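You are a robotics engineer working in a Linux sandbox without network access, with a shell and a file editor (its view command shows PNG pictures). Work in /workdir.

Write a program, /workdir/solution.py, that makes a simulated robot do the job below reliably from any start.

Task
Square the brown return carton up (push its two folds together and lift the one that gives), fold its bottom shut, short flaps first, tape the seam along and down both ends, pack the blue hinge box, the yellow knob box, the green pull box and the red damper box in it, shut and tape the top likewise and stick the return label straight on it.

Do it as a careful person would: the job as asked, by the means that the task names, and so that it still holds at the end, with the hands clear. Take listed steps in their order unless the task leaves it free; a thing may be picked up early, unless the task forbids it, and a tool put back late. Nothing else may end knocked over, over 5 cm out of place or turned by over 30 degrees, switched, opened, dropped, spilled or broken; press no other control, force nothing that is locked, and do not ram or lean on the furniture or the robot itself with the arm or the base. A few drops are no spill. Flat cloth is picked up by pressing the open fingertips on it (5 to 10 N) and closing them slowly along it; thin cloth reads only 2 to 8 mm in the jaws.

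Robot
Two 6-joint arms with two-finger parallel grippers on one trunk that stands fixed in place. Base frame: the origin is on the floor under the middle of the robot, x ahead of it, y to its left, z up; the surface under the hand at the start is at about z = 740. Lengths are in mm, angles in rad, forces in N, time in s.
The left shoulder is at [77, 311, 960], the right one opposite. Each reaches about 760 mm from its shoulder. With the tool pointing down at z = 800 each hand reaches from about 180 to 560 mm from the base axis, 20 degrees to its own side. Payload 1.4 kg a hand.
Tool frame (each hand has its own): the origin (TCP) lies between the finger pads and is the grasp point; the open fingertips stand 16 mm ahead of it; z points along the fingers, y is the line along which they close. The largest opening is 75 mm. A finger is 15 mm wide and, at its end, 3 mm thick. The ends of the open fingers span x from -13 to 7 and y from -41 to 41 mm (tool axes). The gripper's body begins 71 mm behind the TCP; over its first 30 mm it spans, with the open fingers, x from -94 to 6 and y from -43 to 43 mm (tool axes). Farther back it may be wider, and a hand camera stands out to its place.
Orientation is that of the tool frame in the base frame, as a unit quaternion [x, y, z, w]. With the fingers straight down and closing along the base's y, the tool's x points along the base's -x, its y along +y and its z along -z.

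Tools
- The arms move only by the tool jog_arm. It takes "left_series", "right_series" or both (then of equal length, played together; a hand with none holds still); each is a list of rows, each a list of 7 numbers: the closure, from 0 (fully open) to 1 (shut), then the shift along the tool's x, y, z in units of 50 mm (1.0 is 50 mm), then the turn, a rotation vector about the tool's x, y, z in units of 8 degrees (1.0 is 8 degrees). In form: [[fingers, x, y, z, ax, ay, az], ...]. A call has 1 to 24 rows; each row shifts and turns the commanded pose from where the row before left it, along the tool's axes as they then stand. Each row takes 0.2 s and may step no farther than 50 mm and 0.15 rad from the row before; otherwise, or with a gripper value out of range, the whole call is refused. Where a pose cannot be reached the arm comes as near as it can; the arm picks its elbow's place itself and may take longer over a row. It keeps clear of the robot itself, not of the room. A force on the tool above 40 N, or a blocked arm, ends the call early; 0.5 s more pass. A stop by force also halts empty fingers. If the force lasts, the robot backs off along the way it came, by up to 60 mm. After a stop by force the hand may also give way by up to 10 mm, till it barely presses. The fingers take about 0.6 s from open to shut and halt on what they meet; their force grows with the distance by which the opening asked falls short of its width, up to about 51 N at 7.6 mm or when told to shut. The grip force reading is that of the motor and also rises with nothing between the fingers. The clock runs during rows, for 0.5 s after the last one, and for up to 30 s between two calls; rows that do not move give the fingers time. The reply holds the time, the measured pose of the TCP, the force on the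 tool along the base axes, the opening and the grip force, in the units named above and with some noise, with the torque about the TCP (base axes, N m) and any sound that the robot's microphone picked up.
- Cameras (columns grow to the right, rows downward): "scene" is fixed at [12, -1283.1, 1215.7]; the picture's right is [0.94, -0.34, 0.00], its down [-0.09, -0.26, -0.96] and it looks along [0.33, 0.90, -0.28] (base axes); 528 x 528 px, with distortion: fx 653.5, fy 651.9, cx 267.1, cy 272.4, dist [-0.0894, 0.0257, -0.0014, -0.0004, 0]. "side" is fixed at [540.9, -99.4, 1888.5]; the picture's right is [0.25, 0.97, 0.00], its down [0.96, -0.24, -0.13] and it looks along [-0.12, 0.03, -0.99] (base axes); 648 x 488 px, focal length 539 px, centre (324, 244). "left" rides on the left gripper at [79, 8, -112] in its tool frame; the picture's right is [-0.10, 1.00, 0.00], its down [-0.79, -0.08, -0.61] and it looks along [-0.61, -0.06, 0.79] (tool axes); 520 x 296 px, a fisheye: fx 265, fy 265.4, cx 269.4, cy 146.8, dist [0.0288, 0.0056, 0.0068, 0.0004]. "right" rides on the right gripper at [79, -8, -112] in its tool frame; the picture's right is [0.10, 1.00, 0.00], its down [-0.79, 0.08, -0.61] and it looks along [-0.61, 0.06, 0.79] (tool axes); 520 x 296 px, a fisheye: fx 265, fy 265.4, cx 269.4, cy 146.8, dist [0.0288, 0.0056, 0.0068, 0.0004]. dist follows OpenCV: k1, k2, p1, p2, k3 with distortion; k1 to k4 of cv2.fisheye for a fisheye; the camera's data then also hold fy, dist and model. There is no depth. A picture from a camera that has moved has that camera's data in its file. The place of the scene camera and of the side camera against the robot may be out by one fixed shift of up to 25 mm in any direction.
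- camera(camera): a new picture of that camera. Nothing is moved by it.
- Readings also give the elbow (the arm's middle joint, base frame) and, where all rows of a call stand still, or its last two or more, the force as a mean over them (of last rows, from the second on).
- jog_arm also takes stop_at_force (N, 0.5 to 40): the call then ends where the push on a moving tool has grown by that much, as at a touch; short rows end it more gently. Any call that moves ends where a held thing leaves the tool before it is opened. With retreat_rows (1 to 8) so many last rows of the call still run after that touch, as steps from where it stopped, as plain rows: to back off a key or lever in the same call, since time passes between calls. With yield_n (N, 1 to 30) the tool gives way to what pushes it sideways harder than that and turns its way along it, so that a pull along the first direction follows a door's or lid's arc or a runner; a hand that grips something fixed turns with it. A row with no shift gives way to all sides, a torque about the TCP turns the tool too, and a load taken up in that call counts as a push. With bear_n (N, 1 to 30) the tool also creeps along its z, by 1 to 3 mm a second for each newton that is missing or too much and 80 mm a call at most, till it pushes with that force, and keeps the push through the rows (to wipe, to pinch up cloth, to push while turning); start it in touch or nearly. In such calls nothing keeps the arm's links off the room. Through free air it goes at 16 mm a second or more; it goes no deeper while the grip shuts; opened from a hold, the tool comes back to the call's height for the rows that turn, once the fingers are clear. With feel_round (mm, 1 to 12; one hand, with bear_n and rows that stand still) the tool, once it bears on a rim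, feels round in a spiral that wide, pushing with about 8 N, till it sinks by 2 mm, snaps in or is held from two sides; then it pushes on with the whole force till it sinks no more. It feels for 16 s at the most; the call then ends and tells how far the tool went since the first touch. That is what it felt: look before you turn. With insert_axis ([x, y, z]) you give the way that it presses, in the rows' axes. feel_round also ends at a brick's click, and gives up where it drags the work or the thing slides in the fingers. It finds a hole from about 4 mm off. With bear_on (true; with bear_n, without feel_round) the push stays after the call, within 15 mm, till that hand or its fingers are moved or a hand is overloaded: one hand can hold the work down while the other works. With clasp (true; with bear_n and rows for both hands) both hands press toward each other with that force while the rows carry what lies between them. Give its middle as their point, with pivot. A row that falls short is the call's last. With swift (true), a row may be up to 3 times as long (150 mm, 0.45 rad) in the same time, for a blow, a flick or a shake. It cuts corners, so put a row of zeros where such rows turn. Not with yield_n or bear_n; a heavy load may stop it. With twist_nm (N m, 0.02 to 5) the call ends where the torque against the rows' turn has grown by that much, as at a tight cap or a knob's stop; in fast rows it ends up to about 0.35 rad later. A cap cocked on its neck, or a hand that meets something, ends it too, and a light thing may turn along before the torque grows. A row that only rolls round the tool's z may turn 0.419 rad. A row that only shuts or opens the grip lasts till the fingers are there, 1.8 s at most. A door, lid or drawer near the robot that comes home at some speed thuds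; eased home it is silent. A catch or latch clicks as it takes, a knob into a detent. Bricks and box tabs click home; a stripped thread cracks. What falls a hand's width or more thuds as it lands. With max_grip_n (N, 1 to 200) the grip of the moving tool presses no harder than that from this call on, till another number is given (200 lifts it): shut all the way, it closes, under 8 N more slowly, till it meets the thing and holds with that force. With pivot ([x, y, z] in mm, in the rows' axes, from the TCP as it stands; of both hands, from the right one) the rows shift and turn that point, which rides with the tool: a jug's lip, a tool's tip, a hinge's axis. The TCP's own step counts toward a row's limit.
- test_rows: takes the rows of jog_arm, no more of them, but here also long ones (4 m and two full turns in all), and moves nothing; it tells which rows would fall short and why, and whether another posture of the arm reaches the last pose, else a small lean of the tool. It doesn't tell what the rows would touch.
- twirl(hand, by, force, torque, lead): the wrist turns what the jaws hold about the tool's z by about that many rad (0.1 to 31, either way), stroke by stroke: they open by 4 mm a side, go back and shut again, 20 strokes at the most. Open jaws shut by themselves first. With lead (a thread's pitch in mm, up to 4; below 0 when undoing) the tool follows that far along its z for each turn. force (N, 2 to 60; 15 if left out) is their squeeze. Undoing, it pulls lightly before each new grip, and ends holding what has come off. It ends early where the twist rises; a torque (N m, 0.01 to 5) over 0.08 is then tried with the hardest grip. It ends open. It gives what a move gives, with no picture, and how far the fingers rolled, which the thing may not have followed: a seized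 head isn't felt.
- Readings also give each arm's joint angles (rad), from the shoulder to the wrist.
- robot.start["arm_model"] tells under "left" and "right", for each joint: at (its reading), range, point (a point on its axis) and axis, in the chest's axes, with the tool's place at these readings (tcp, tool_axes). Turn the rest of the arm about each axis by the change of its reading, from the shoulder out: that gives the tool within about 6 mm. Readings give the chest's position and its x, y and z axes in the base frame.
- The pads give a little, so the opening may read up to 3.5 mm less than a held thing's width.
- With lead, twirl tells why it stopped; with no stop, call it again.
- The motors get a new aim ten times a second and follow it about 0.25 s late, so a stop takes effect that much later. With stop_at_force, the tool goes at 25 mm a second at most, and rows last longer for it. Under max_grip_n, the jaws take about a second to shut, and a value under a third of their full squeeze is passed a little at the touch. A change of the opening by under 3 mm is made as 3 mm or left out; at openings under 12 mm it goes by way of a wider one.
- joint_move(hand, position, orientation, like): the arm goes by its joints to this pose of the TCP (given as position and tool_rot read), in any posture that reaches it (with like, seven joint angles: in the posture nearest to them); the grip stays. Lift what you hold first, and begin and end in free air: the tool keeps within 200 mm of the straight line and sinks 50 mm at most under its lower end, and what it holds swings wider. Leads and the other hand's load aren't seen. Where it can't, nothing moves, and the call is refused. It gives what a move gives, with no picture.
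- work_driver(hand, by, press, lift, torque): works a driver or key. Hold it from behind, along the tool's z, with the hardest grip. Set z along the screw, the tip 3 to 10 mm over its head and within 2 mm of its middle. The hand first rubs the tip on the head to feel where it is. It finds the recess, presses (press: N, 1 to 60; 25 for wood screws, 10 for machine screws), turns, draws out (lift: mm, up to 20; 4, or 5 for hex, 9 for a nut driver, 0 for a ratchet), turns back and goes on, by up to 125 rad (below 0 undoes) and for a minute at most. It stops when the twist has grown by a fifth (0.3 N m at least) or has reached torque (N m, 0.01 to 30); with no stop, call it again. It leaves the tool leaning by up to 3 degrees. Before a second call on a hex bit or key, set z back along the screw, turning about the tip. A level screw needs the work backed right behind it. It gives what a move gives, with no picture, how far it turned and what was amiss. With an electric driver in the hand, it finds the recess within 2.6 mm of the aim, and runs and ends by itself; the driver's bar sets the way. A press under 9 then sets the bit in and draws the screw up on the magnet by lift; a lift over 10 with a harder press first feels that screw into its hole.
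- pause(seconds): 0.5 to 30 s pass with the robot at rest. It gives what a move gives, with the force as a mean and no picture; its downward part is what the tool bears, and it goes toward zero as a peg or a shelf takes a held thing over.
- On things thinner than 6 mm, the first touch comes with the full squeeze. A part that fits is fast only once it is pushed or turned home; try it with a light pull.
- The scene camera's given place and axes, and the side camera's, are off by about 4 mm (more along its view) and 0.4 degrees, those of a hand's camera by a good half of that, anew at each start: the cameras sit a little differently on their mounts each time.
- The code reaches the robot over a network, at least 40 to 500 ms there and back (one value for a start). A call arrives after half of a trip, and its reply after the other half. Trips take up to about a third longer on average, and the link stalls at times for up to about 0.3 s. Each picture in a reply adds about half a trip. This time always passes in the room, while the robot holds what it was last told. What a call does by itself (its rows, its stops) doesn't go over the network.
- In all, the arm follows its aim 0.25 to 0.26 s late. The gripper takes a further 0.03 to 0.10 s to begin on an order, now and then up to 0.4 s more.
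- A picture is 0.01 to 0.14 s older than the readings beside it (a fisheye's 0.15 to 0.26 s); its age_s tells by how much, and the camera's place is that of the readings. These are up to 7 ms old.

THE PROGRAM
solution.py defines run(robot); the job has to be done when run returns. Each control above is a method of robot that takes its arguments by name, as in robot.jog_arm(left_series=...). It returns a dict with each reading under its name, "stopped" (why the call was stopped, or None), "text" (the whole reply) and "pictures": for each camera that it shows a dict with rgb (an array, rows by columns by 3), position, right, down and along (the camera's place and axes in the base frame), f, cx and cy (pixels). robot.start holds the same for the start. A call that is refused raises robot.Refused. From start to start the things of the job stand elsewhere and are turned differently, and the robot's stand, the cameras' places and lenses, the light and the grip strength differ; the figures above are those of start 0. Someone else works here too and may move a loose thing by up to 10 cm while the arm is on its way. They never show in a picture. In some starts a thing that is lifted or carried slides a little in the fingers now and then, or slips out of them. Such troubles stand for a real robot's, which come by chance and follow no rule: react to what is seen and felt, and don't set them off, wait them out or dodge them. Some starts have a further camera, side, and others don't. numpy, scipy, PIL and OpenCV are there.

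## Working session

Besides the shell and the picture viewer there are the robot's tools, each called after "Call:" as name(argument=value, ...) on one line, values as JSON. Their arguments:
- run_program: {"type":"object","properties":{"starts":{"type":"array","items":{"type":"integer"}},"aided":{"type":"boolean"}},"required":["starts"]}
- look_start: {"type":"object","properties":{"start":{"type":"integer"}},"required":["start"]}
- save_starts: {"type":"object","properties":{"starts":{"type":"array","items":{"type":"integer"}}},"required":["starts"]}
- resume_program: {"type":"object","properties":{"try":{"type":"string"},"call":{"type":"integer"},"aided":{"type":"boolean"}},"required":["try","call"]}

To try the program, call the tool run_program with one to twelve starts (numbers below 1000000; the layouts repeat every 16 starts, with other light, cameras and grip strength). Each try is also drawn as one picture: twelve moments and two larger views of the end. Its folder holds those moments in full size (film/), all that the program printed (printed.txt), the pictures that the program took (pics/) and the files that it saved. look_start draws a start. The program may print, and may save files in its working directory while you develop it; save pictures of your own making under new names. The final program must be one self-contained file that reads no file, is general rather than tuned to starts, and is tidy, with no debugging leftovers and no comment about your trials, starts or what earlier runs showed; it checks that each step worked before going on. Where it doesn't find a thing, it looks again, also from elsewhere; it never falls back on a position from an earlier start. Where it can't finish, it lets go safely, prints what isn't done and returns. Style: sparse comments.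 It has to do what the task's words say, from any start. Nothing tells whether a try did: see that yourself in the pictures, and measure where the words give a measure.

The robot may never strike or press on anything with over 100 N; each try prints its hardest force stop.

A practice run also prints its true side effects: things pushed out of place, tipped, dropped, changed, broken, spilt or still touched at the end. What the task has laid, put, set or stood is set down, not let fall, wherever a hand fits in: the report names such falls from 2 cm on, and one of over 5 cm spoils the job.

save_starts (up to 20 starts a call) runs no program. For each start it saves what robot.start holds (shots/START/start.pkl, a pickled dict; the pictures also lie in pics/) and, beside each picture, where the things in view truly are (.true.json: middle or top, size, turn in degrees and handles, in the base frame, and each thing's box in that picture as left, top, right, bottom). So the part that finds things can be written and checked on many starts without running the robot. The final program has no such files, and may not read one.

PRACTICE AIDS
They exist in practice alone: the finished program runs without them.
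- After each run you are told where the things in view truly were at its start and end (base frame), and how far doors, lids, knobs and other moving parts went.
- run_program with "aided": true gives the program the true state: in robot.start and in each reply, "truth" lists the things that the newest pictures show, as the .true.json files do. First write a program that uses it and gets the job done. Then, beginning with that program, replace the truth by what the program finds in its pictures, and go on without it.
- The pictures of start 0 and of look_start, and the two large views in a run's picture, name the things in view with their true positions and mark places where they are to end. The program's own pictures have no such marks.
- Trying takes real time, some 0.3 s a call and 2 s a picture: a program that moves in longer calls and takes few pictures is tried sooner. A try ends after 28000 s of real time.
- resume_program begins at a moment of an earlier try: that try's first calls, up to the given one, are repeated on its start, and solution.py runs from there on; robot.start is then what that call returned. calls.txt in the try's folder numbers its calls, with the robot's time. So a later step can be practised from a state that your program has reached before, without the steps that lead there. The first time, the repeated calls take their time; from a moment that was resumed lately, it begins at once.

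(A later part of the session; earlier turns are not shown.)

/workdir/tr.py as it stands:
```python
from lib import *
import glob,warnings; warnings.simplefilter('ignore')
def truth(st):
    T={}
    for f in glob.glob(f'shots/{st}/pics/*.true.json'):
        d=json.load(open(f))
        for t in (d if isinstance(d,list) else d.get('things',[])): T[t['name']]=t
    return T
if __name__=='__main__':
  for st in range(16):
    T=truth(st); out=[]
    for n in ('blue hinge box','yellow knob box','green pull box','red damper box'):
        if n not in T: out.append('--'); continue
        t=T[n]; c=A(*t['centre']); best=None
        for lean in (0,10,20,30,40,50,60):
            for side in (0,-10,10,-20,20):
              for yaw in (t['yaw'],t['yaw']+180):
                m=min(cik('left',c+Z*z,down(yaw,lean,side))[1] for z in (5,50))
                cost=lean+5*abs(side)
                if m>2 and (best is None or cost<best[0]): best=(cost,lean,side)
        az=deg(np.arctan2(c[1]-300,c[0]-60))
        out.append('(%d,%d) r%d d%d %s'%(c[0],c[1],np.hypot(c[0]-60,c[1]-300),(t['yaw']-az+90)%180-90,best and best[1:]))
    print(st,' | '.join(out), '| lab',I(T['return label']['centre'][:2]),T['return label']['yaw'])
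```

```bash
cd /workdir; ls; wc -l src/*.py dev.py aid.py mock.py
```

```text
__pycache__
aid.py
cal.py
cal2.py
cal3.py
cal4.py
crop.py
dev.py
dry.py
exp_flip2.py
exp_long.py
exp_over.py
exp_square.py
exp_stand.py
exp_tape1.py
exp_tape2.py
flaplib.py
fliplib.py
fr.py
gunlib.py
lay.py
lib.py
lib0.py
ll
mk.py
mock.py
ov.py
pics
prog.py
runs
sheet.py
shots
solution.py
src
start0
t.py
tr.py
v
  165 src/a_geom.py
  136 src/b_arm.py
  160 src/c_rig.py
   37 src/e_things.py
   15 src/g_eyes.py
  167 src/h_job.py
  119 src/i_tape.py
   50 dev.py
   22 aid.py
   45 mock.py
  916 total
```

```bash
cd /workdir; cat src/a_geom.py src/b_arm.py
```

```text
"""Sets up, packs, tapes and labels the return carton. Lengths in mm, angles in degrees unless they are joints."""
from collections import namedtuple
from heapq import heappop, heappush
from itertools import product

import cv2
import numpy as np
from scipy.spatial.distance import cdist
from scipy.spatial.transform import Rotation

X, Y, Z = np.eye(3)
NONE = np.zeros(3)
rad, deg, norm = np.radians, np.degrees, np.linalg.norm


class Trouble(Exception):
    """A step did not go as planned."""


# ---------------------------------------------------------------- geometry

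def vec(*a):
    return np.array(a, float)


def unit(v):
    return v / (norm(v, axis=-1, keepdims=True) + 1e-12)


def sin(a):
    return np.sin(rad(a))


def cos(a):
    return np.cos(rad(a))


def wrap(a, period=360):
    return (a + period / 2) % period - period / 2


def heading(v):
    return deg(np.arctan2(v[1], v[0]))


def spin(v):
    return Rotation.from_rotvec(v).as_matrix()


def turn(axis, angle):
    return spin(axis * rad(angle))


def rotvec(R):
    return Rotation.from_matrix(R).as_rotvec()


def frame(z, x):
    z = unit(z)
    x = unit(x - z * (z @ x))
    return np.c_[x, np.cross(z, x), z]


def down(yaw=0, lean=0, side=0):
    """Fingers down; lean tips them toward yaw, side to the left of it."""
    return turn(Z, yaw) @ turn(X, side) @ turn(Y, -lean) @ np.diag([-1., 1, -1])


class Place(namedtuple('Place', 'p R')):
    """A frame; calling it turns own coordinates into base coordinates."""

    def __call__(self, *a):
        return self.p + np.asarray(a[0] if len(a) == 1 else a, float) @ self.R.T

    def local(self, points):
        return (points - self.p) @ self.R

    def block(self, low, high):
        low, high = vec(*low), vec(*high)
        return Place(self((low + high) / 2), self.R), (high - low) / 2

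    @property
    def yaw(self):
        return heading(self.R[:, 0])


def place(x, y, z, yaw=0):
    return Place(vec(x, y, z), turn(Z, yaw))


def distance(points, block):
    middle, half = block
    d = np.abs(middle.local(points)) - half
    return norm(np.maximum(d, 0), axis=-1) + np.minimum(d.max(-1), 0)


class Aim(namedtuple('Aim', 'point R at force torque', defaults=(NONE, NONE, NONE))):
    """The tool's point `at` is to be at `point` and exert `force` there."""

    @property
    def tcp(self):
        return self.point - self.R @ self.at

    def by(self, shift):
        return self._replace(point=self.point + shift)

    def back(self, way):
        return self.by(-way * self.R[:, 2])

    def push(self, force, torque=NONE):
        return self._replace(force=force, torque=torque)

    def about(self, at):
        lever = self.R @ (self.at - at)
        return Aim(self.point - lever, self.R, at, self.force, self.torque + np.cross(lever, self.force) / 1000)


def between(a, b, step, swing, n=0):
    a = a.about(b.at)
    r = rotvec(b.R @ a.R.T)
    n = n or int(max(norm(b.point - a.point) / step, deg(norm(r)) / swing, norm(b.force - a.force) / 2) - 1e-6) + 1
    return [Aim(a.point + t * (b.point - a.point), spin(t * r) @ a.R, b.at, a.force + t * (b.force - a.force),
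                a.torque + t * (b.torque - a.torque)) for t in np.arange(1, n + 1) / n]


def shortest(nodes, scale, clear):
    """A way from the first node to the second; scale turns their units into checked steps."""
    cost = cdist(nodes * scale, nodes * scale) + 2
    queue, reached = [(0, 0, [0, 0])], set()
    for _ in range(4000):
        if not queue:
            break
        _, length, path = heappop(queue)
        a, b = path[-2:]
        if b in reached or not clear(np.linspace(nodes[a], nodes[b], int(cost[a, b]))).all():
            continue
        if b == 1:
            return nodes[path[1:]]
        reached.add(b)
        for c in set(range(len(nodes))) - reached:
            heappush(queue, (length + cost[b, c] + cost[c, 1], length + cost[b, c], path + [c]))
    return None


def ramp(*rows, step):
    """Rows filled in so that no column changes by more than its step."""
    rows = vec(*rows)
    return [row for a, b in zip(rows, rows[1:])
            for row in np.linspace(a, b, int(np.max(np.abs(b - a) / step) - 1e-6) + 2)[1:]]


def choose(options, rate, enough, least, what):
    """The first option that is good enough, or else the best."""
    best, mark = None, least
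    for option in options:
        value = rate(option)
        if value >= enough:
            return option
        if value > mark:
            best, mark = option, value
    if best is None:
        raise Trouble(f'no room or reach {what}')
    return best


# ---------------------------------------------------------------- the arms

UPPER, FORE, WRIST, CRANK = 264, 252.2, 74.1, rad(13.76)
ROLL_POINT = vec(-44, 0, -166.3)
RANGE = rad(vec([-148, 173], [-88, 118], [2, 175], [-88, 88], [2, 178], [-118, 118]))
STIFFNESS = vec(80, 80, 80, 10, 10, 10)
BACKLASH = rad(vec(.25, .45, .52, .45, .45, .43))
FLEX = rad(vec(0, .04, .04, .35, .5, 0))
TIP = vec(0, 0, 15)
OPENING = 75
FINGER_ENDS = range(9, 15)
TABLE = 740

Chain = namedtuple('Chain', 'p R points axes')


class Arm:
    def __init__(self, name, reading):
        self.name, self.sign = name, 1 if name == 'left' else -1
        self.base = vec(*reading['chest position']) + vec(60, 300 * self.sign, 0)
        self.lens = vec(79, 8 * self.sign, -112)
        self.offset, self.play = np.zeros(6), np.zeros(6)
        self.closure, self.adrift, self.pull = 0., False, NONE
        self.hold()
        self.read(reading)
        self.rebase()

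    def hold(self, weight=0, centre=NONE, balls=()):
        self.weight, self.centre, self.balls = weight, centre, np.reshape(balls, (-1, 4))

    def read(self, reading):
        key = self.name + '_'
        self.told = Place(vec(*reading[key + 'position']), Rotation.from_quat(reading[key + 'tool_rot']).as_matrix())
        self.told_q = vec(*reading[key + 'joint angles'])[[0, 1, 3, 4, 5, 6]]
        if self.name == 'left':
            self.told_q = self.told_q * vec(-1, 1, 1, 1, -1, -1) + vec(0, 0, 0, 0, np.pi, 0)
        self.opening, self.force = reading[key + 'opening'], vec(*reading[key + 'wrist_force'])

    def rebase(self):
        self.sent, self.aim, self.aim_q = self.told, Aim(*self.pose), self.q
        self.play = np.zeros(6)

    def chain(self, q):
        q = np.moveaxis(q, -1, 0)[..., None]
        out, across = np.cos(q[0]) * X + np.sin(q[0]) * Y, np.cos(q[0]) * Y - np.sin(q[0]) * X
        upper, fore, wrist = (np.sin(a) * out + np.cos(a) * Z for a in (q[1], q[1] + q[2] - CRANK, q[1] + q[2] + q[3]))
        points = np.cumsum([self.base + 0 * out, 20 * out, UPPER * upper, FORE * fore, WRIST * wrist, 0 * out], 0)
        below = np.cross(across, wrist)
        z, flank = np.sin(q[4]) * wrist + np.cos(q[4]) * across, np.sin(q[4]) * across - np.cos(q[4]) * wrist
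        R = np.stack([np.cos(q[5]) * below + np.sin(q[5]) * flank, np.cos(q[5]) * flank - np.sin(q[5]) * below, z], -1)
        axes = np.stack([Z + 0 * out, across, across, across, below, z], -2)
        return Chain(points[5] - R @ ROLL_POINT, R, np.moveaxis(points, 0, -2), axes)

    def joints(self, aim):
        w = aim.tcp + aim.R @ ROLL_POINT - self.base
        q0 = np.arctan2(w[1], w[0])
        c, s = np.cos(q0), np.sin(q0)
        L = vec([c, s, 0], [-s, c, 0], [0, 0, 1]) @ aim.R
        pitch = np.arctan2(-L[2, 2], L[0, 2])
        out, up = np.hypot(w[0], w[1]) - 20 - WRIST * np.cos(pitch), w[2] + WRIST * np.sin(pitch)
        d = np.hypot(out, up)
        lift, bend = np.arccos(np.clip([(d ** 2 + UPPER ** 2 - FORE ** 2) / (2 * d * UPPER),
                                        (d ** 2 - UPPER ** 2 - FORE ** 2) / (2 * UPPER * FORE)], -1, 1))
        q1, q2 = np.arctan2(out, up) - lift, bend + CRANK
        below = vec(-np.sin(pitch), 0, -np.cos(pitch)) @ L
        return vec(q0, q1, q2, wrap(pitch + np.pi / 2 - q1 - q2, 2 * np.pi), np.arccos(np.clip(L[1, 2], -1, 1)),
                   np.arctan2(-below[1], below[0]))

    def leeway(self, q):
        """Degrees left to a joint's end, a straight elbow or a locked wrist."""
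        q = q - self.offset
        limits = RANGE + rad(vec([0, 0], [0, 0], [20, 0], [0, 0], [6, -6], [0, 0]))
        return deg(np.minimum(q - limits[:, 0], limits[:, 1] - q)).min(-1)

    def reach(self, *aims):
        return min(self.leeway(self.joints(a)) for a in aims)

    def levers(self, chain, point):
        return np.cross(chain.axes, point - chain.points)

    def bearing(self, chain):
        return self.levers(chain, chain.p + chain.R @ self.centre)[:, 2] * self.weight / 1000

    def error(self, q):
        """True joint angles minus the motors' readings."""
        c = self.chain(q)
        links = [((c.points[1] + c.points[2]) / 2, 13.7, 1), ((c.points[2] + c.points[3]) / 2, 9.8, 2),
                 (c.points[4], 4.9, 3), (c.p + c.R @ vec(-45, 0, -100), 8.8, 5)]
        own = sum(self.levers(c, p)[:, 2] * weight * (np.arange(6) <= last) for p, weight, last in links) / 1000
        return self.offset - FLEX * (own + self.bearing(c))

    @property
    def q(self):
        return self.told_q + self.error(self.told_q)

    @property
    def pose(self):
        told, true = self.chain(self.told_q), self.chain(self.q)
        return Place(self.told.p + true.p - told.p, true.R @ told.R.T @ self.told.R)

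    def command(self, aim):
        """The motors' pose that brings the soft, slack arm to aim."""
        q = self.joints(aim)
        change = q - self.aim_q
        most = np.maximum(1, np.abs(self.play) - np.abs(change) / rad(3))
        self.play = np.clip(self.play + change / rad(.25), -most, most)
        self.aim, self.aim_q = aim, q
        c = self.chain(q)
        torque = self.levers(c, aim.point) @ aim.force / 1000 + c.axes @ aim.torque + self.bearing(c)
        q = q - self.error(q) + torque / STIFFNESS + BACKLASH * self.play
        return Place(*self.chain(np.clip(q, RANGE[:, 0] + .005, RANGE[:, 1] - .005))[:2])

    def compliance(self, point):
        levers = self.levers(self.chain(self.aim_q), point)
        return levers.T @ (levers / STIFFNESS[:, None]) / 1000

    def body(self, q, closure=None):
        """Centres and radii of balls that cover the arm and what it holds."""
        gap = OPENING / 2 * (1 - (self.closure if closure is None else closure))
        finger = [(0, 2, 10, 6), (-3, 3, -4, 10), (-10, 4, -24, 15), (-8, 6, -52, 15), (-34, 6, -52, 18)]
        hand = [(x, s * min(gap + y, 44 - r), z, r) for x, y, z, r in finger for s in (-1, 1)]
        hand += [(x, y, -92, 22) for x in (-15, -44, -73) for y in (-30, 0, 30)]
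        hand += [(-44, 0, -128, 38), (-44, 0, -170, 42), (15, 0, -122, 14), (45, 0, -124, 14), (*self.lens - 9 * Z, 22)]
        hand = np.vstack([hand, self.balls])
        c = self.chain(q)
        shoulder, elbow, wrist = (c.points[..., i, :] for i in (1, 2, 3))
        fore = unit(wrist - elbow)
        top = np.cross(fore, c.axes[..., 1, :])
        links = [(shoulder + t * (elbow - shoulder), r) for t, r in ((.4, 36), (.7, 36), (1, 48))]
        links += [(elbow + a * fore + b * top, r) for a, b, r in ((10, 55, 48), (80, 40, 40), (135, 28, 32),
                                                                  (190, 15, 36), (FORE, 0, 42))]
        links += [(c.points[..., 4, :] - a * c.axes[..., 4, :], r) for a, r in ((0, 42), (60, 38))]
        centres = c.p[..., None, :] + hand[:, :3] @ np.swapaxes(c.R, -1, -2)
        return np.concatenate([np.stack([p for p, _ in links], -2), centres], -2), np.r_[[r for _, r in links], hand[:, 3]]
```

```bash
cd /workdir; cat src/c_rig.py src/e_things.py src/g_eyes.py
```

```text
class Rig:
    """Moves the arms in true coordinates, round what is known of the room."""

    def __init__(self, robot):
        self.robot = robot
        self.arms = self.left, self.right = Arm('left', robot.start), Arm('right', robot.start)
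        self.random = np.random.default_rng(0)
        chest = place(*robot.start['chest position'])
        self.room = {'robot': [chest.block((-150, -440, -190), (160, 440, -102)),
                               chest.block((-85, -40, -100), (-5, 40, 700))],
                     'table': [chest.block((160, -900, -400), (1200, 900, TABLE - chest.p[2]))]}

    def other(self, arm):
        return self.right if arm is self.left else self.left

    def call(self, control, **args):
        try:
            reply = getattr(self.robot, control)(**args)
        except self.robot.Refused as refusal:
            raise Trouble(f'{control} was refused: {refusal}')
        if 'left_position' in reply:
            for arm in self.arms:
                arm.read(reply)
        return reply

    def wait(self, seconds):
        self.call('pause', seconds=seconds)

    def play(self, paths, **options):
        """Runs one list of aims for each arm in step with each other."""
        rows, last = [], {arm: arm.sent for arm in paths}
        for i in range(max(map(len, paths.values()))):
            goal = {arm: arm.command(path[min(i, len(path) - 1)]) for arm, path in paths.items()}
            moves = {arm: (goal[arm].p - a.p, rotvec(goal[arm].R @ a.R.T)) for arm, a in last.items()}
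            n = int(max(max(norm(d) / 49, norm(r) / .148) for d, r in moves.values())) + 1
            rows += [{arm: Place(last[arm].p + t * d, spin(t * r) @ last[arm].R) for arm, (d, r) in moves.items()}
                     for t in np.arange(1, n + 1) / n]
            last = goal
        for first in range(0, len(rows), 24):
            series = {arm.name + '_series': [] for arm in paths}
            for row in rows[first:first + 24]:
                for arm, to in row.items():
                    step = np.r_[arm.closure, arm.sent.local(to.p) / 50, deg(rotvec(arm.sent.R.T @ to.R)) / 8]
                    series[arm.name + '_series'].append(step.tolist())
                    arm.sent = to
            reply = self.call('jog_arm', **series, **options)
            for arm in paths:
                if reply['stopped'] or any(k.startswith(arm.name) and 'out of reach' in k for k in reply):
                    arm.sent, arm.adrift = arm.told, True
            if reply['stopped']:
                for arm in paths:
                    arm.rebase()
                raise Trouble(reply['stopped'])

    def move(self, paths, step=40, swing=7.5, **options):
        """Straight lines through the aims; several arms reach their aims together."""
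        rows = {arm: [] for arm in paths}
        for i in range(max(map(len, paths.values()))):
            legs = {arm: between((rows[arm] or [arm.aim])[-1], path[min(i, len(path) - 1)], step, swing)
                    for arm, path in paths.items()}
            n = max(map(len, legs.values()))
            for arm, leg in legs.items():
                rows[arm] += between((rows[arm] or [arm.aim])[-1], leg[-1], step, swing, n)
        self.play(rows, **options)

    def go(self, arm, *aims, **options):
        self.move({arm: aims}, **options)

    def grip(self, arm, closure, force=200):
        arm.closure = closure
        self.play({arm: [arm.aim]}, max_grip_n=force)

    def miss(self, arm):
        return arm.aim.point - arm.pose(arm.aim.at)

    def settle(self, *arms):
        """Takes up the joints' slack in free air."""
        for _ in range(2):
            off = [arm for arm in arms if norm(self.miss(arm)) > 1.2]
            for arm in off:
                e = arm.aim_q - arm.q
                more = np.where(e * arm.play > 0, arm.play + e / BACKLASH, np.sign(e) * .8)
                arm.play = np.clip(np.where(np.abs(e) < rad(.08), arm.play, more), -4, 4)
            if off:
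                self.play({arm: [arm.aim] for arm in off})

    def follow(self, paths, free=False, gain=.6, most=12):
        """Aim by aim, with a pull that grows against the miss; if free, only across the aim's force."""
        for i in range(max(map(len, paths.values()))):
            aims = {arm: path[min(i, len(path) - 1)] for arm, path in paths.items()}
            across = {arm: np.linalg.svd([aim.force])[2][1:] if free and aim.force.any() else np.eye(3)
                      for arm, aim in aims.items()}
            pull = {arm: axes.T @ axes @ arm.pull for arm, axes in across.items()}
            self.play({arm: [aim.push(aim.force + pull[arm], aim.torque)] for arm, aim in aims.items()})
            for arm, axes in across.items():
                give = axes @ arm.compliance(arm.aim.point) @ axes.T + .3 * np.eye(len(axes))
                force = pull[arm] + gain * axes.T @ np.linalg.solve(give, axes @ self.miss(arm))
                arm.pull = force * min(1, most / (norm(force) + 1e-9))

    def gaps(self, arm, q, closure=None, skip=(), partner=None):
        """Room left between each ball of the arm and each obstacle; partner lists the other arm's aims."""
        centres, radii = arm.body(q, closure)
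        gaps = [distance(centres, block) for name, blocks in self.room.items() if name not in skip for block in blocks]
        shoulder = norm(centres - arm.base, axis=-1) - 65
        shoulder[..., :2] = 1000
        gaps.append(shoulder)
        other = self.other(arm)
        for posture in [other.q] if partner is None else map(other.joints, partner):
            balls, size = other.body(posture)
            gaps.append((cdist(centres.reshape(-1, 3), balls) - size).min(1).reshape(centres.shape[:-1]))
        return np.stack(gaps, -1) - radii[:, None]

    def ease(self, arm, aims, closure=None, skip=(), partner=(), tips=True):
        """Above 0 where all aims are in reach and clear; larger is more comfortable."""
        q = np.array([arm.joints(aim) for aim in aims])
        leeway = arm.leeway(q).min()
        if leeway < 0:
            return leeway - 100
        gaps = self.gaps(arm, q, closure, skip, partner)
        return min(2 * leeway, (gaps if tips else np.delete(gaps, FINGER_ENDS, 1)).min())

    def route(self, arm, goal, skip):
        ends = np.array([arm.q, goal])
        for margin, count in ((22, 0), (22, 120), (8, 300)):
            need = np.minimum(margin, self.gaps(arm, ends, skip=skip).min(0)) - 3

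            def clear(q):
                return (self.gaps(arm, q, skip=skip) > need).all((-1, -2))

            nodes = [arm.joints(Aim(*arm.chain(q)[:2]).back(back).by(up * Z))
                     for q in ends for back, up in product((0, 50, 110), (0, 60, 140))]
            spread = self.random.choice([.1, .25, .5], (count, 1)) * vec(1, .7, .7, 1.2, 1.2, 1)
            mixed = ends[0] + np.clip(self.random.uniform(-.4, 1.4, (count, 1)), 0, 1) * (goal - ends[0])
            nodes = np.vstack([nodes, mixed + spread * self.random.normal(size=(count, 6))])
            nodes = np.vstack([ends, nodes[(arm.leeway(nodes) > 2) & clear(nodes)]])
            path = shortest(nodes, vec(2, 2, 1.5, 1, 1, .7) / .07, clear)
            if path is not None:
                return path
        raise Trouble(f'the {arm.name} arm finds no free way')

    def travel(self, arm, aim, closure=None, skip=(), pace=1.):
        """Through free air to aim, by whatever way is clear."""
        if arm.reach(aim) < -2:
            raise Trouble(f'a place is out of the {arm.name} arm\'s reach')
        if arm.adrift:
            self.call('joint_move', hand=arm.name, position=arm.told.p.tolist(),
                      orientation=Rotation.from_matrix(arm.told.R).as_quat().tolist())
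            arm.rebase()
            arm.adrift = False
        arm.closure, arm.pull = arm.closure if closure is None else closure, NONE
        path, rows = self.route(arm, arm.joints(aim), skip), []
        for a, b in zip(path, path[1:]):
            c = arm.chain(np.linspace(a, b, 21))
            rate = max(norm(np.diff(c.p, axis=0), axis=1).max() / 46,
                       norm(np.diff(c.R, axis=0), axis=(1, 2)).max() / .195, np.abs(b - a).max() / 5)
            c = arm.chain(np.linspace(a, b, int(20 * rate / pace) + 2))
            rows += [Aim(p, R) for p, R in zip(c.p, c.R)][0 if rows else 1:]
        self.play({arm: rows[:-1] + [aim]})


# ---------------------------------------------------------------- the things

CARD, FLAP, WALL = 3.5, 76, 101
HALF_W, HALF_L = 78.5, 113.5
FAR, LEFT, NEAR, RIGHT = 0, 90, 180, 270
ROLLER, ROLLER_RADIUS, GUN_WEIGHT, GUN_HEIGHT = vec(141, -50, 0), 12, 5.2, TABLE + 29
GUN_BALLS = vec(*[(x, -17, 0, 22) for x in (-135, -105, -75, -45)], (15, 8.5, 0, 56), (75, -10, -5, 28),
                (112, -26, 0, 27), (141, -50, 0, 16))


def flap(rim, side, angle):
    """The frame on a flap's hinge: x is its outward normal, z runs to its edge."""
    R = rim.R @ turn(Z, side)
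    return Place(rim.p + R @ (vec(HALF_L - CARD, 0, -CARD) if side % 180 else vec(HALF_W - CARD, 0, 0)),
                 R @ turn(Y, -angle))


class GunGrip:
    """A grip on the handle of the lying gun, with the camera toward its nose or its tail."""

    def __init__(self, along, lean, to_nose):
        self.tool = Place(vec(along, -17, -7), down(180 * to_nose, lean))
        self.roller = self.tool.local(ROLLER)
        self.load = GUN_WEIGHT, self.tool.local(vec(-6, -10, 0)), np.c_[self.tool.local(GUN_BALLS[:, :3]), GUN_BALLS[:, 3]]

    def on(self, gun):
        return Aim(gun(self.tool.p), gun.R @ self.tool.R)

    def rolling(self, top, y, z, steep, facing=0, force=0):
        """The roller at y, z over the seam; it presses down, or to the right as facing grows."""
        R = top.R @ turn(Z, -90) @ turn(Y, steep) @ turn(X, 90) @ self.tool.R
        return Aim(top(0, y, z), R, self.roller, top.R @ vec(0, -sin(facing), -cos(facing)) * force)


TAPING = GunGrip(-56, 4, True)


class Eyes(Rig):
    def carton_lies(self, lying, length):
        self.carton = lying
        half = (length + FLAP) / 2
        self.room['carton'] = [lying.block((-half, -HALF_L, 0), (half, HALF_L, 2 * HALF_W))]

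    def carton_stands(self, spot, height, flaps):
        self.carton = spot
        self.room['carton'] = [spot.block((-HALF_W, -HALF_L, 0), (HALF_W, HALF_L, height + flaps))]

    def gun_lies(self, gun):
        self.room['gun'] = [gun.block((-153, -29, -29), (-33, -5, 20)), gun.block((-40, -46, -29), (70, 63, 29)),
                            gun.block((70, -62, -29), (153, 0, 29))]
```

```bash
cd /workdir; cat src/h_job.py
```

```text
# ---------------------------------------------------------------- the job

LOW_TIP, PIN_TIP = vec(0, -39, 16), vec(0, -3, 15)
LEGS, BASE = FLAP + WALL, WALL + CARD
TAPE_SPOT, PACK_SPOT = place(432, -80, TABLE, 7), place(400, 25, TABLE, 7)


class Job(Eyes):
    def rest(self, *arms):
        for arm in arms:
            self.travel(arm, Aim(vec(270, 460 * arm.sign, 980), down(35 * arm.sign, 15)))

    def press(self, arm, aim, force):
        """Comes down on aim and tells the height at which it bears."""
        self.go(arm, aim, aim.push(-force * Z), step=4)
        return arm.pose(aim.at)[2]

    # squaring

    @staticmethod
    def pin(flat, y, z):
        return Aim(flat(0, y, z), flat.R @ down(0, 0, 35), PIN_TIP)

    @staticmethod
    def lifter(flat, angle, off=3, force=2):
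        wall = Place(flat(110, -105, 0), flat.R @ turn(Y, -angle))
        return Aim(wall(np.interp(angle, (0, 50), (140, 128)), 0, -off), flat.R @ down(90, 0, 42), LOW_TIP,
                   force * wall.R[:, 2] - max(cos(angle), 0) * flat.R[:, 0])

    def pin_flat(self, flat):
        """Sets the left fingertips on the ledge of the lower bottom flap."""
        left = self.left
        self.travel(left, self.pin(flat, -142, 40), 1)
        self.go(left, self.pin(flat, -142, 10), step=15)
        floor = self.press(left, self.pin(flat, -142, 0), 2) - TABLE
        pressed = self.press(left, self.pin(flat, -142, 0), 8)
        self.go(left, self.pin(flat, -142, 0), self.pin(flat, -142, floor + 9), self.pin(flat, -136, floor + 5), step=3)
        self.settle(left)
        self.go(left, self.pin(flat, -119, floor + 5), step=3)
        self.note('pin free', left.pose(PIN_TIP)[2] - TABLE - floor)
        return self.press(left, self.pin(flat, -119, floor + 3), 8) - pressed

    def square(self):
        left, right = self.arms
        flat = self.find_flat()
        start = self.lifter(flat, 0, 0, 0).push(NONE)
        outside = start.by(38 * flat.R[:, 0])
        self.travel(right, outside.by(60 * Z), 0)
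        ledge = self.pin_flat(flat)
        self.note('ledge', ledge)
        flat = Place(flat(0, 4, 0), flat.R)
        self.go(right, outside.by(10 * Z), step=20)
        self.go(right, outside.push(-Z), start.push(-Z - flat.R[:, 0]), step=4)
        self.go(right, *[self.lifter(flat, a) for a in range(4, 105, 5)], step=8)
        held = left.aim.about(PIN_TIP + 6 * X)
        leaning = held._replace(R=turn(flat.R[:, 1], -25) @ held.R)
        self.go(left, leaning, swing=4)
        self.go(right, *[self.lifter(flat, a, force=3) for a in range(110, 136, 5)], step=12)
        self.tell()
        self.wait(20)
        self.go(right, *[self.lifter(flat, a, 8, 0) for a in range(135, 60, -10)], self.lifter(flat, 55, 25, 0), step=15)
        loose = leaning.push(NONE)
        self.go(left, loose, loose.by(5 * Z), loose.by(flat.R @ vec(0, -25, 20)), step=12)
        self.carton_lies(place(*flat.p, flat.yaw + 90), LEGS)

    # turning the carton over

    def stand_up(self, length, spot):
        """Pinches the lying carton's upper flap and tips it away from the robot onto spot."""
        right = self.right
        lying = self.find_lying(length)
        first, last = lying((length + FLAP) / 2, 0, 0), spot(-HALF_W, 0, 0)

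        def lifting(pitch, slant, y):
            part, aside, lift, bend = (np.interp(pitch, (0, 20, 35, 45, 70, 80, 90), column) for column in (
                (0, .18, .4, .55, 1, 1, 1), (0, 0, 0, .1, 1, 1, 1), (0, 0, 20, 35, 35, 12, 0), (15, 8, 5, 5, 5, 0, 0)))
            R = turn(Z, lying.yaw + aside * wrap(spot.yaw - lying.yaw)) @ turn(Y, pitch)
            edge = first + lying.R @ ((last - first) @ lying.R * (part, aside, 0)) + lift * Z
            hinge = Place(edge + R @ vec(-length, y, 155), R @ turn(Y, bend))
            return Aim(hinge(28 - FLAP, 0, 0), hinge.R @ turn(Z, slant) @ frame(X, -Y))

        def way(grip):
            return [lifting(0, *grip).back(55)] + [lifting(pitch, *grip) for pitch in range(0, 91, 5)]

        aims = way(choose(product((35, 45, 25, 55), (0, -30)), lambda grip: self.ease(right, way(grip), 1, ['carton']),
                          15, -8, 'to stand the carton up'))
        self.travel(right, aims[0], .3)
        self.go(right, aims[1], step=10)
        self.grip(right, 1)
        self.st('pinched', right)
        self.go(right, *aims[2:], step=14, swing=5)
        self.grip(right, .5)
        self.go(right, aims[-1].back(55), step=12)
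        self.carton_stands(spot, length, FLAP)

    # flaps

    def fold_short(self, height, left_most):
        """Bends the short flaps far enough in for them to stay level; the left one may meet the contents."""
        rim = self.find_rim(height, 0, 0)
        most = {self.left: left_most, self.right: 152}

        def pusher(arm, angle, off=0, force=0):
            hinge = flap(rim, LEFT if arm is self.left else RIGHT, angle)
            lean = np.interp(angle, (0, 100, 150), (50, 35, 26))
            roll = np.interp(angle, (25, 95), (-90, 0)) * arm.sign
            return Aim(hinge(CARD + off + 2 * cos(angle), 0, 60), rim.R @ down(-90 * arm.sign, lean) @ turn(Z, roll), TIP,
                       -force * hinge.R[:, 0])

        for arm in self.arms:
            self.travel(arm, pusher(arm, 0, 45), 1)
        self.move({arm: [pusher(arm, 0, 8)] for arm in self.arms}, step=15)
        self.move({arm: [pusher(arm, min(a, most[arm]), 0, np.interp(a, (0, 20, 130, 150), (0, 3, 3, 5)))
                         for a in range(0, 153, 8)] for arm in self.arms}, step=12)
        self.st('short', *self.arms); self.tell()
        self.wait(25)
        self.move({arm: [pusher(arm, min(a, most[arm]), off) for a, off in ((140, 2), (110, 8), (95, 12), (95, 60))]
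                   for arm in self.arms}, step=14)
        self.tell()

    def fold_long(self, height):
        """Creases the near flap, then the far one; each hand in turn keeps the carton in place."""
        left, right = self.arms
        rim = self.find_rim(height, 90, 0)

        def pusher(arm, angle, y, off=0, force=0):
            hinge = flap(rim, FAR if arm is left else NEAR, angle)
            return Aim(hinge(CARD + off + 4 * cos(angle), y, 58), rim.R @ down(-90 * arm.sign, 45), TIP,
                       -force * hinge.R[:, 0])

        def pinch(angle, moment=0):
            hinge = flap(rim, FAR, angle)
            return Aim(hinge(CARD / 2, 78, 48), hinge.R @ down(-90, 55), torque=-moment * rim.R[:, 1])

        astride = Aim(rim(HALF_W + 1 - 13, 66, -1), rim.R @ down(-90, 50), vec(6, 0, 16))
        self.travel(left, astride.by(rim.R @ vec(7, 20, 100)), .5)
        self.travel(right, pusher(right, 0, -25, 45))
        self.go(left, astride.by(rim.R @ vec(7, 12, 40)), astride.by(7 * rim.R[:, 0]).push(-1.5 * Z), step=12)
        left.closure = 1 - 26 / OPENING
        self.move({left: [astride.push(-1.5 * Z)], right: [pusher(right, 0, -25, 2)]}, step=10)
        self.st('astride', *self.arms); self.tell()
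        angles = range(0, 91, 5)
        force = {a: np.interp(a, (0, 10, 30, 60), (0, 7, 7, 5)) for a in angles}
        self.follow({left: [astride.push(-force[a] * cos(a) * rim.R[:, 0] - 1.5 * Z) for a in angles],
                     right: [pusher(right, a, np.interp(a, (50, 90), (-25, -10)), 0, force[a]) for a in angles]}, gain=.5)
        self.st('near', *self.arms); self.tell()
        self.move({left: [astride], right: [pusher(right, 90, -10, 0, 14)]})
        self.go(left, pinch(0), step=12)
        self.grip(left, 1)
        self.go(left, *[pinch(a, min(.45, a * .04)) for a in range(0, 71, 10)], step=8, swing=4)
        self.tell()
        self.grip(left, .8)
        self.go(left, pinch(70).back(50), step=15)
        over = pusher(left, 40, 45, 20)
        self.go(left, left.aim.by(70 * Z))
        left.closure = 1
        self.go(left, over.by(rim.R @ vec(0, 20, 20)), over)
        self.go(left, *[pusher(left, a, 45, 0, min(9, (a - 40) / 4)) for a in range(40, 91, 10)], step=8)
        self.tell()
        self.wait(10)
        self.move({arm: [pusher(arm, a, y, off) for a, off in ((90, 0), (75, 0), (60, 3), (40, 25))]
                   for arm, y in ((left, 45), (right, -10))}, step=12)
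        self.move({arm: [arm.aim.back(50)] for arm in self.arms})
        self.carton_stands(self.carton, height, 55)
        self.tell()
```

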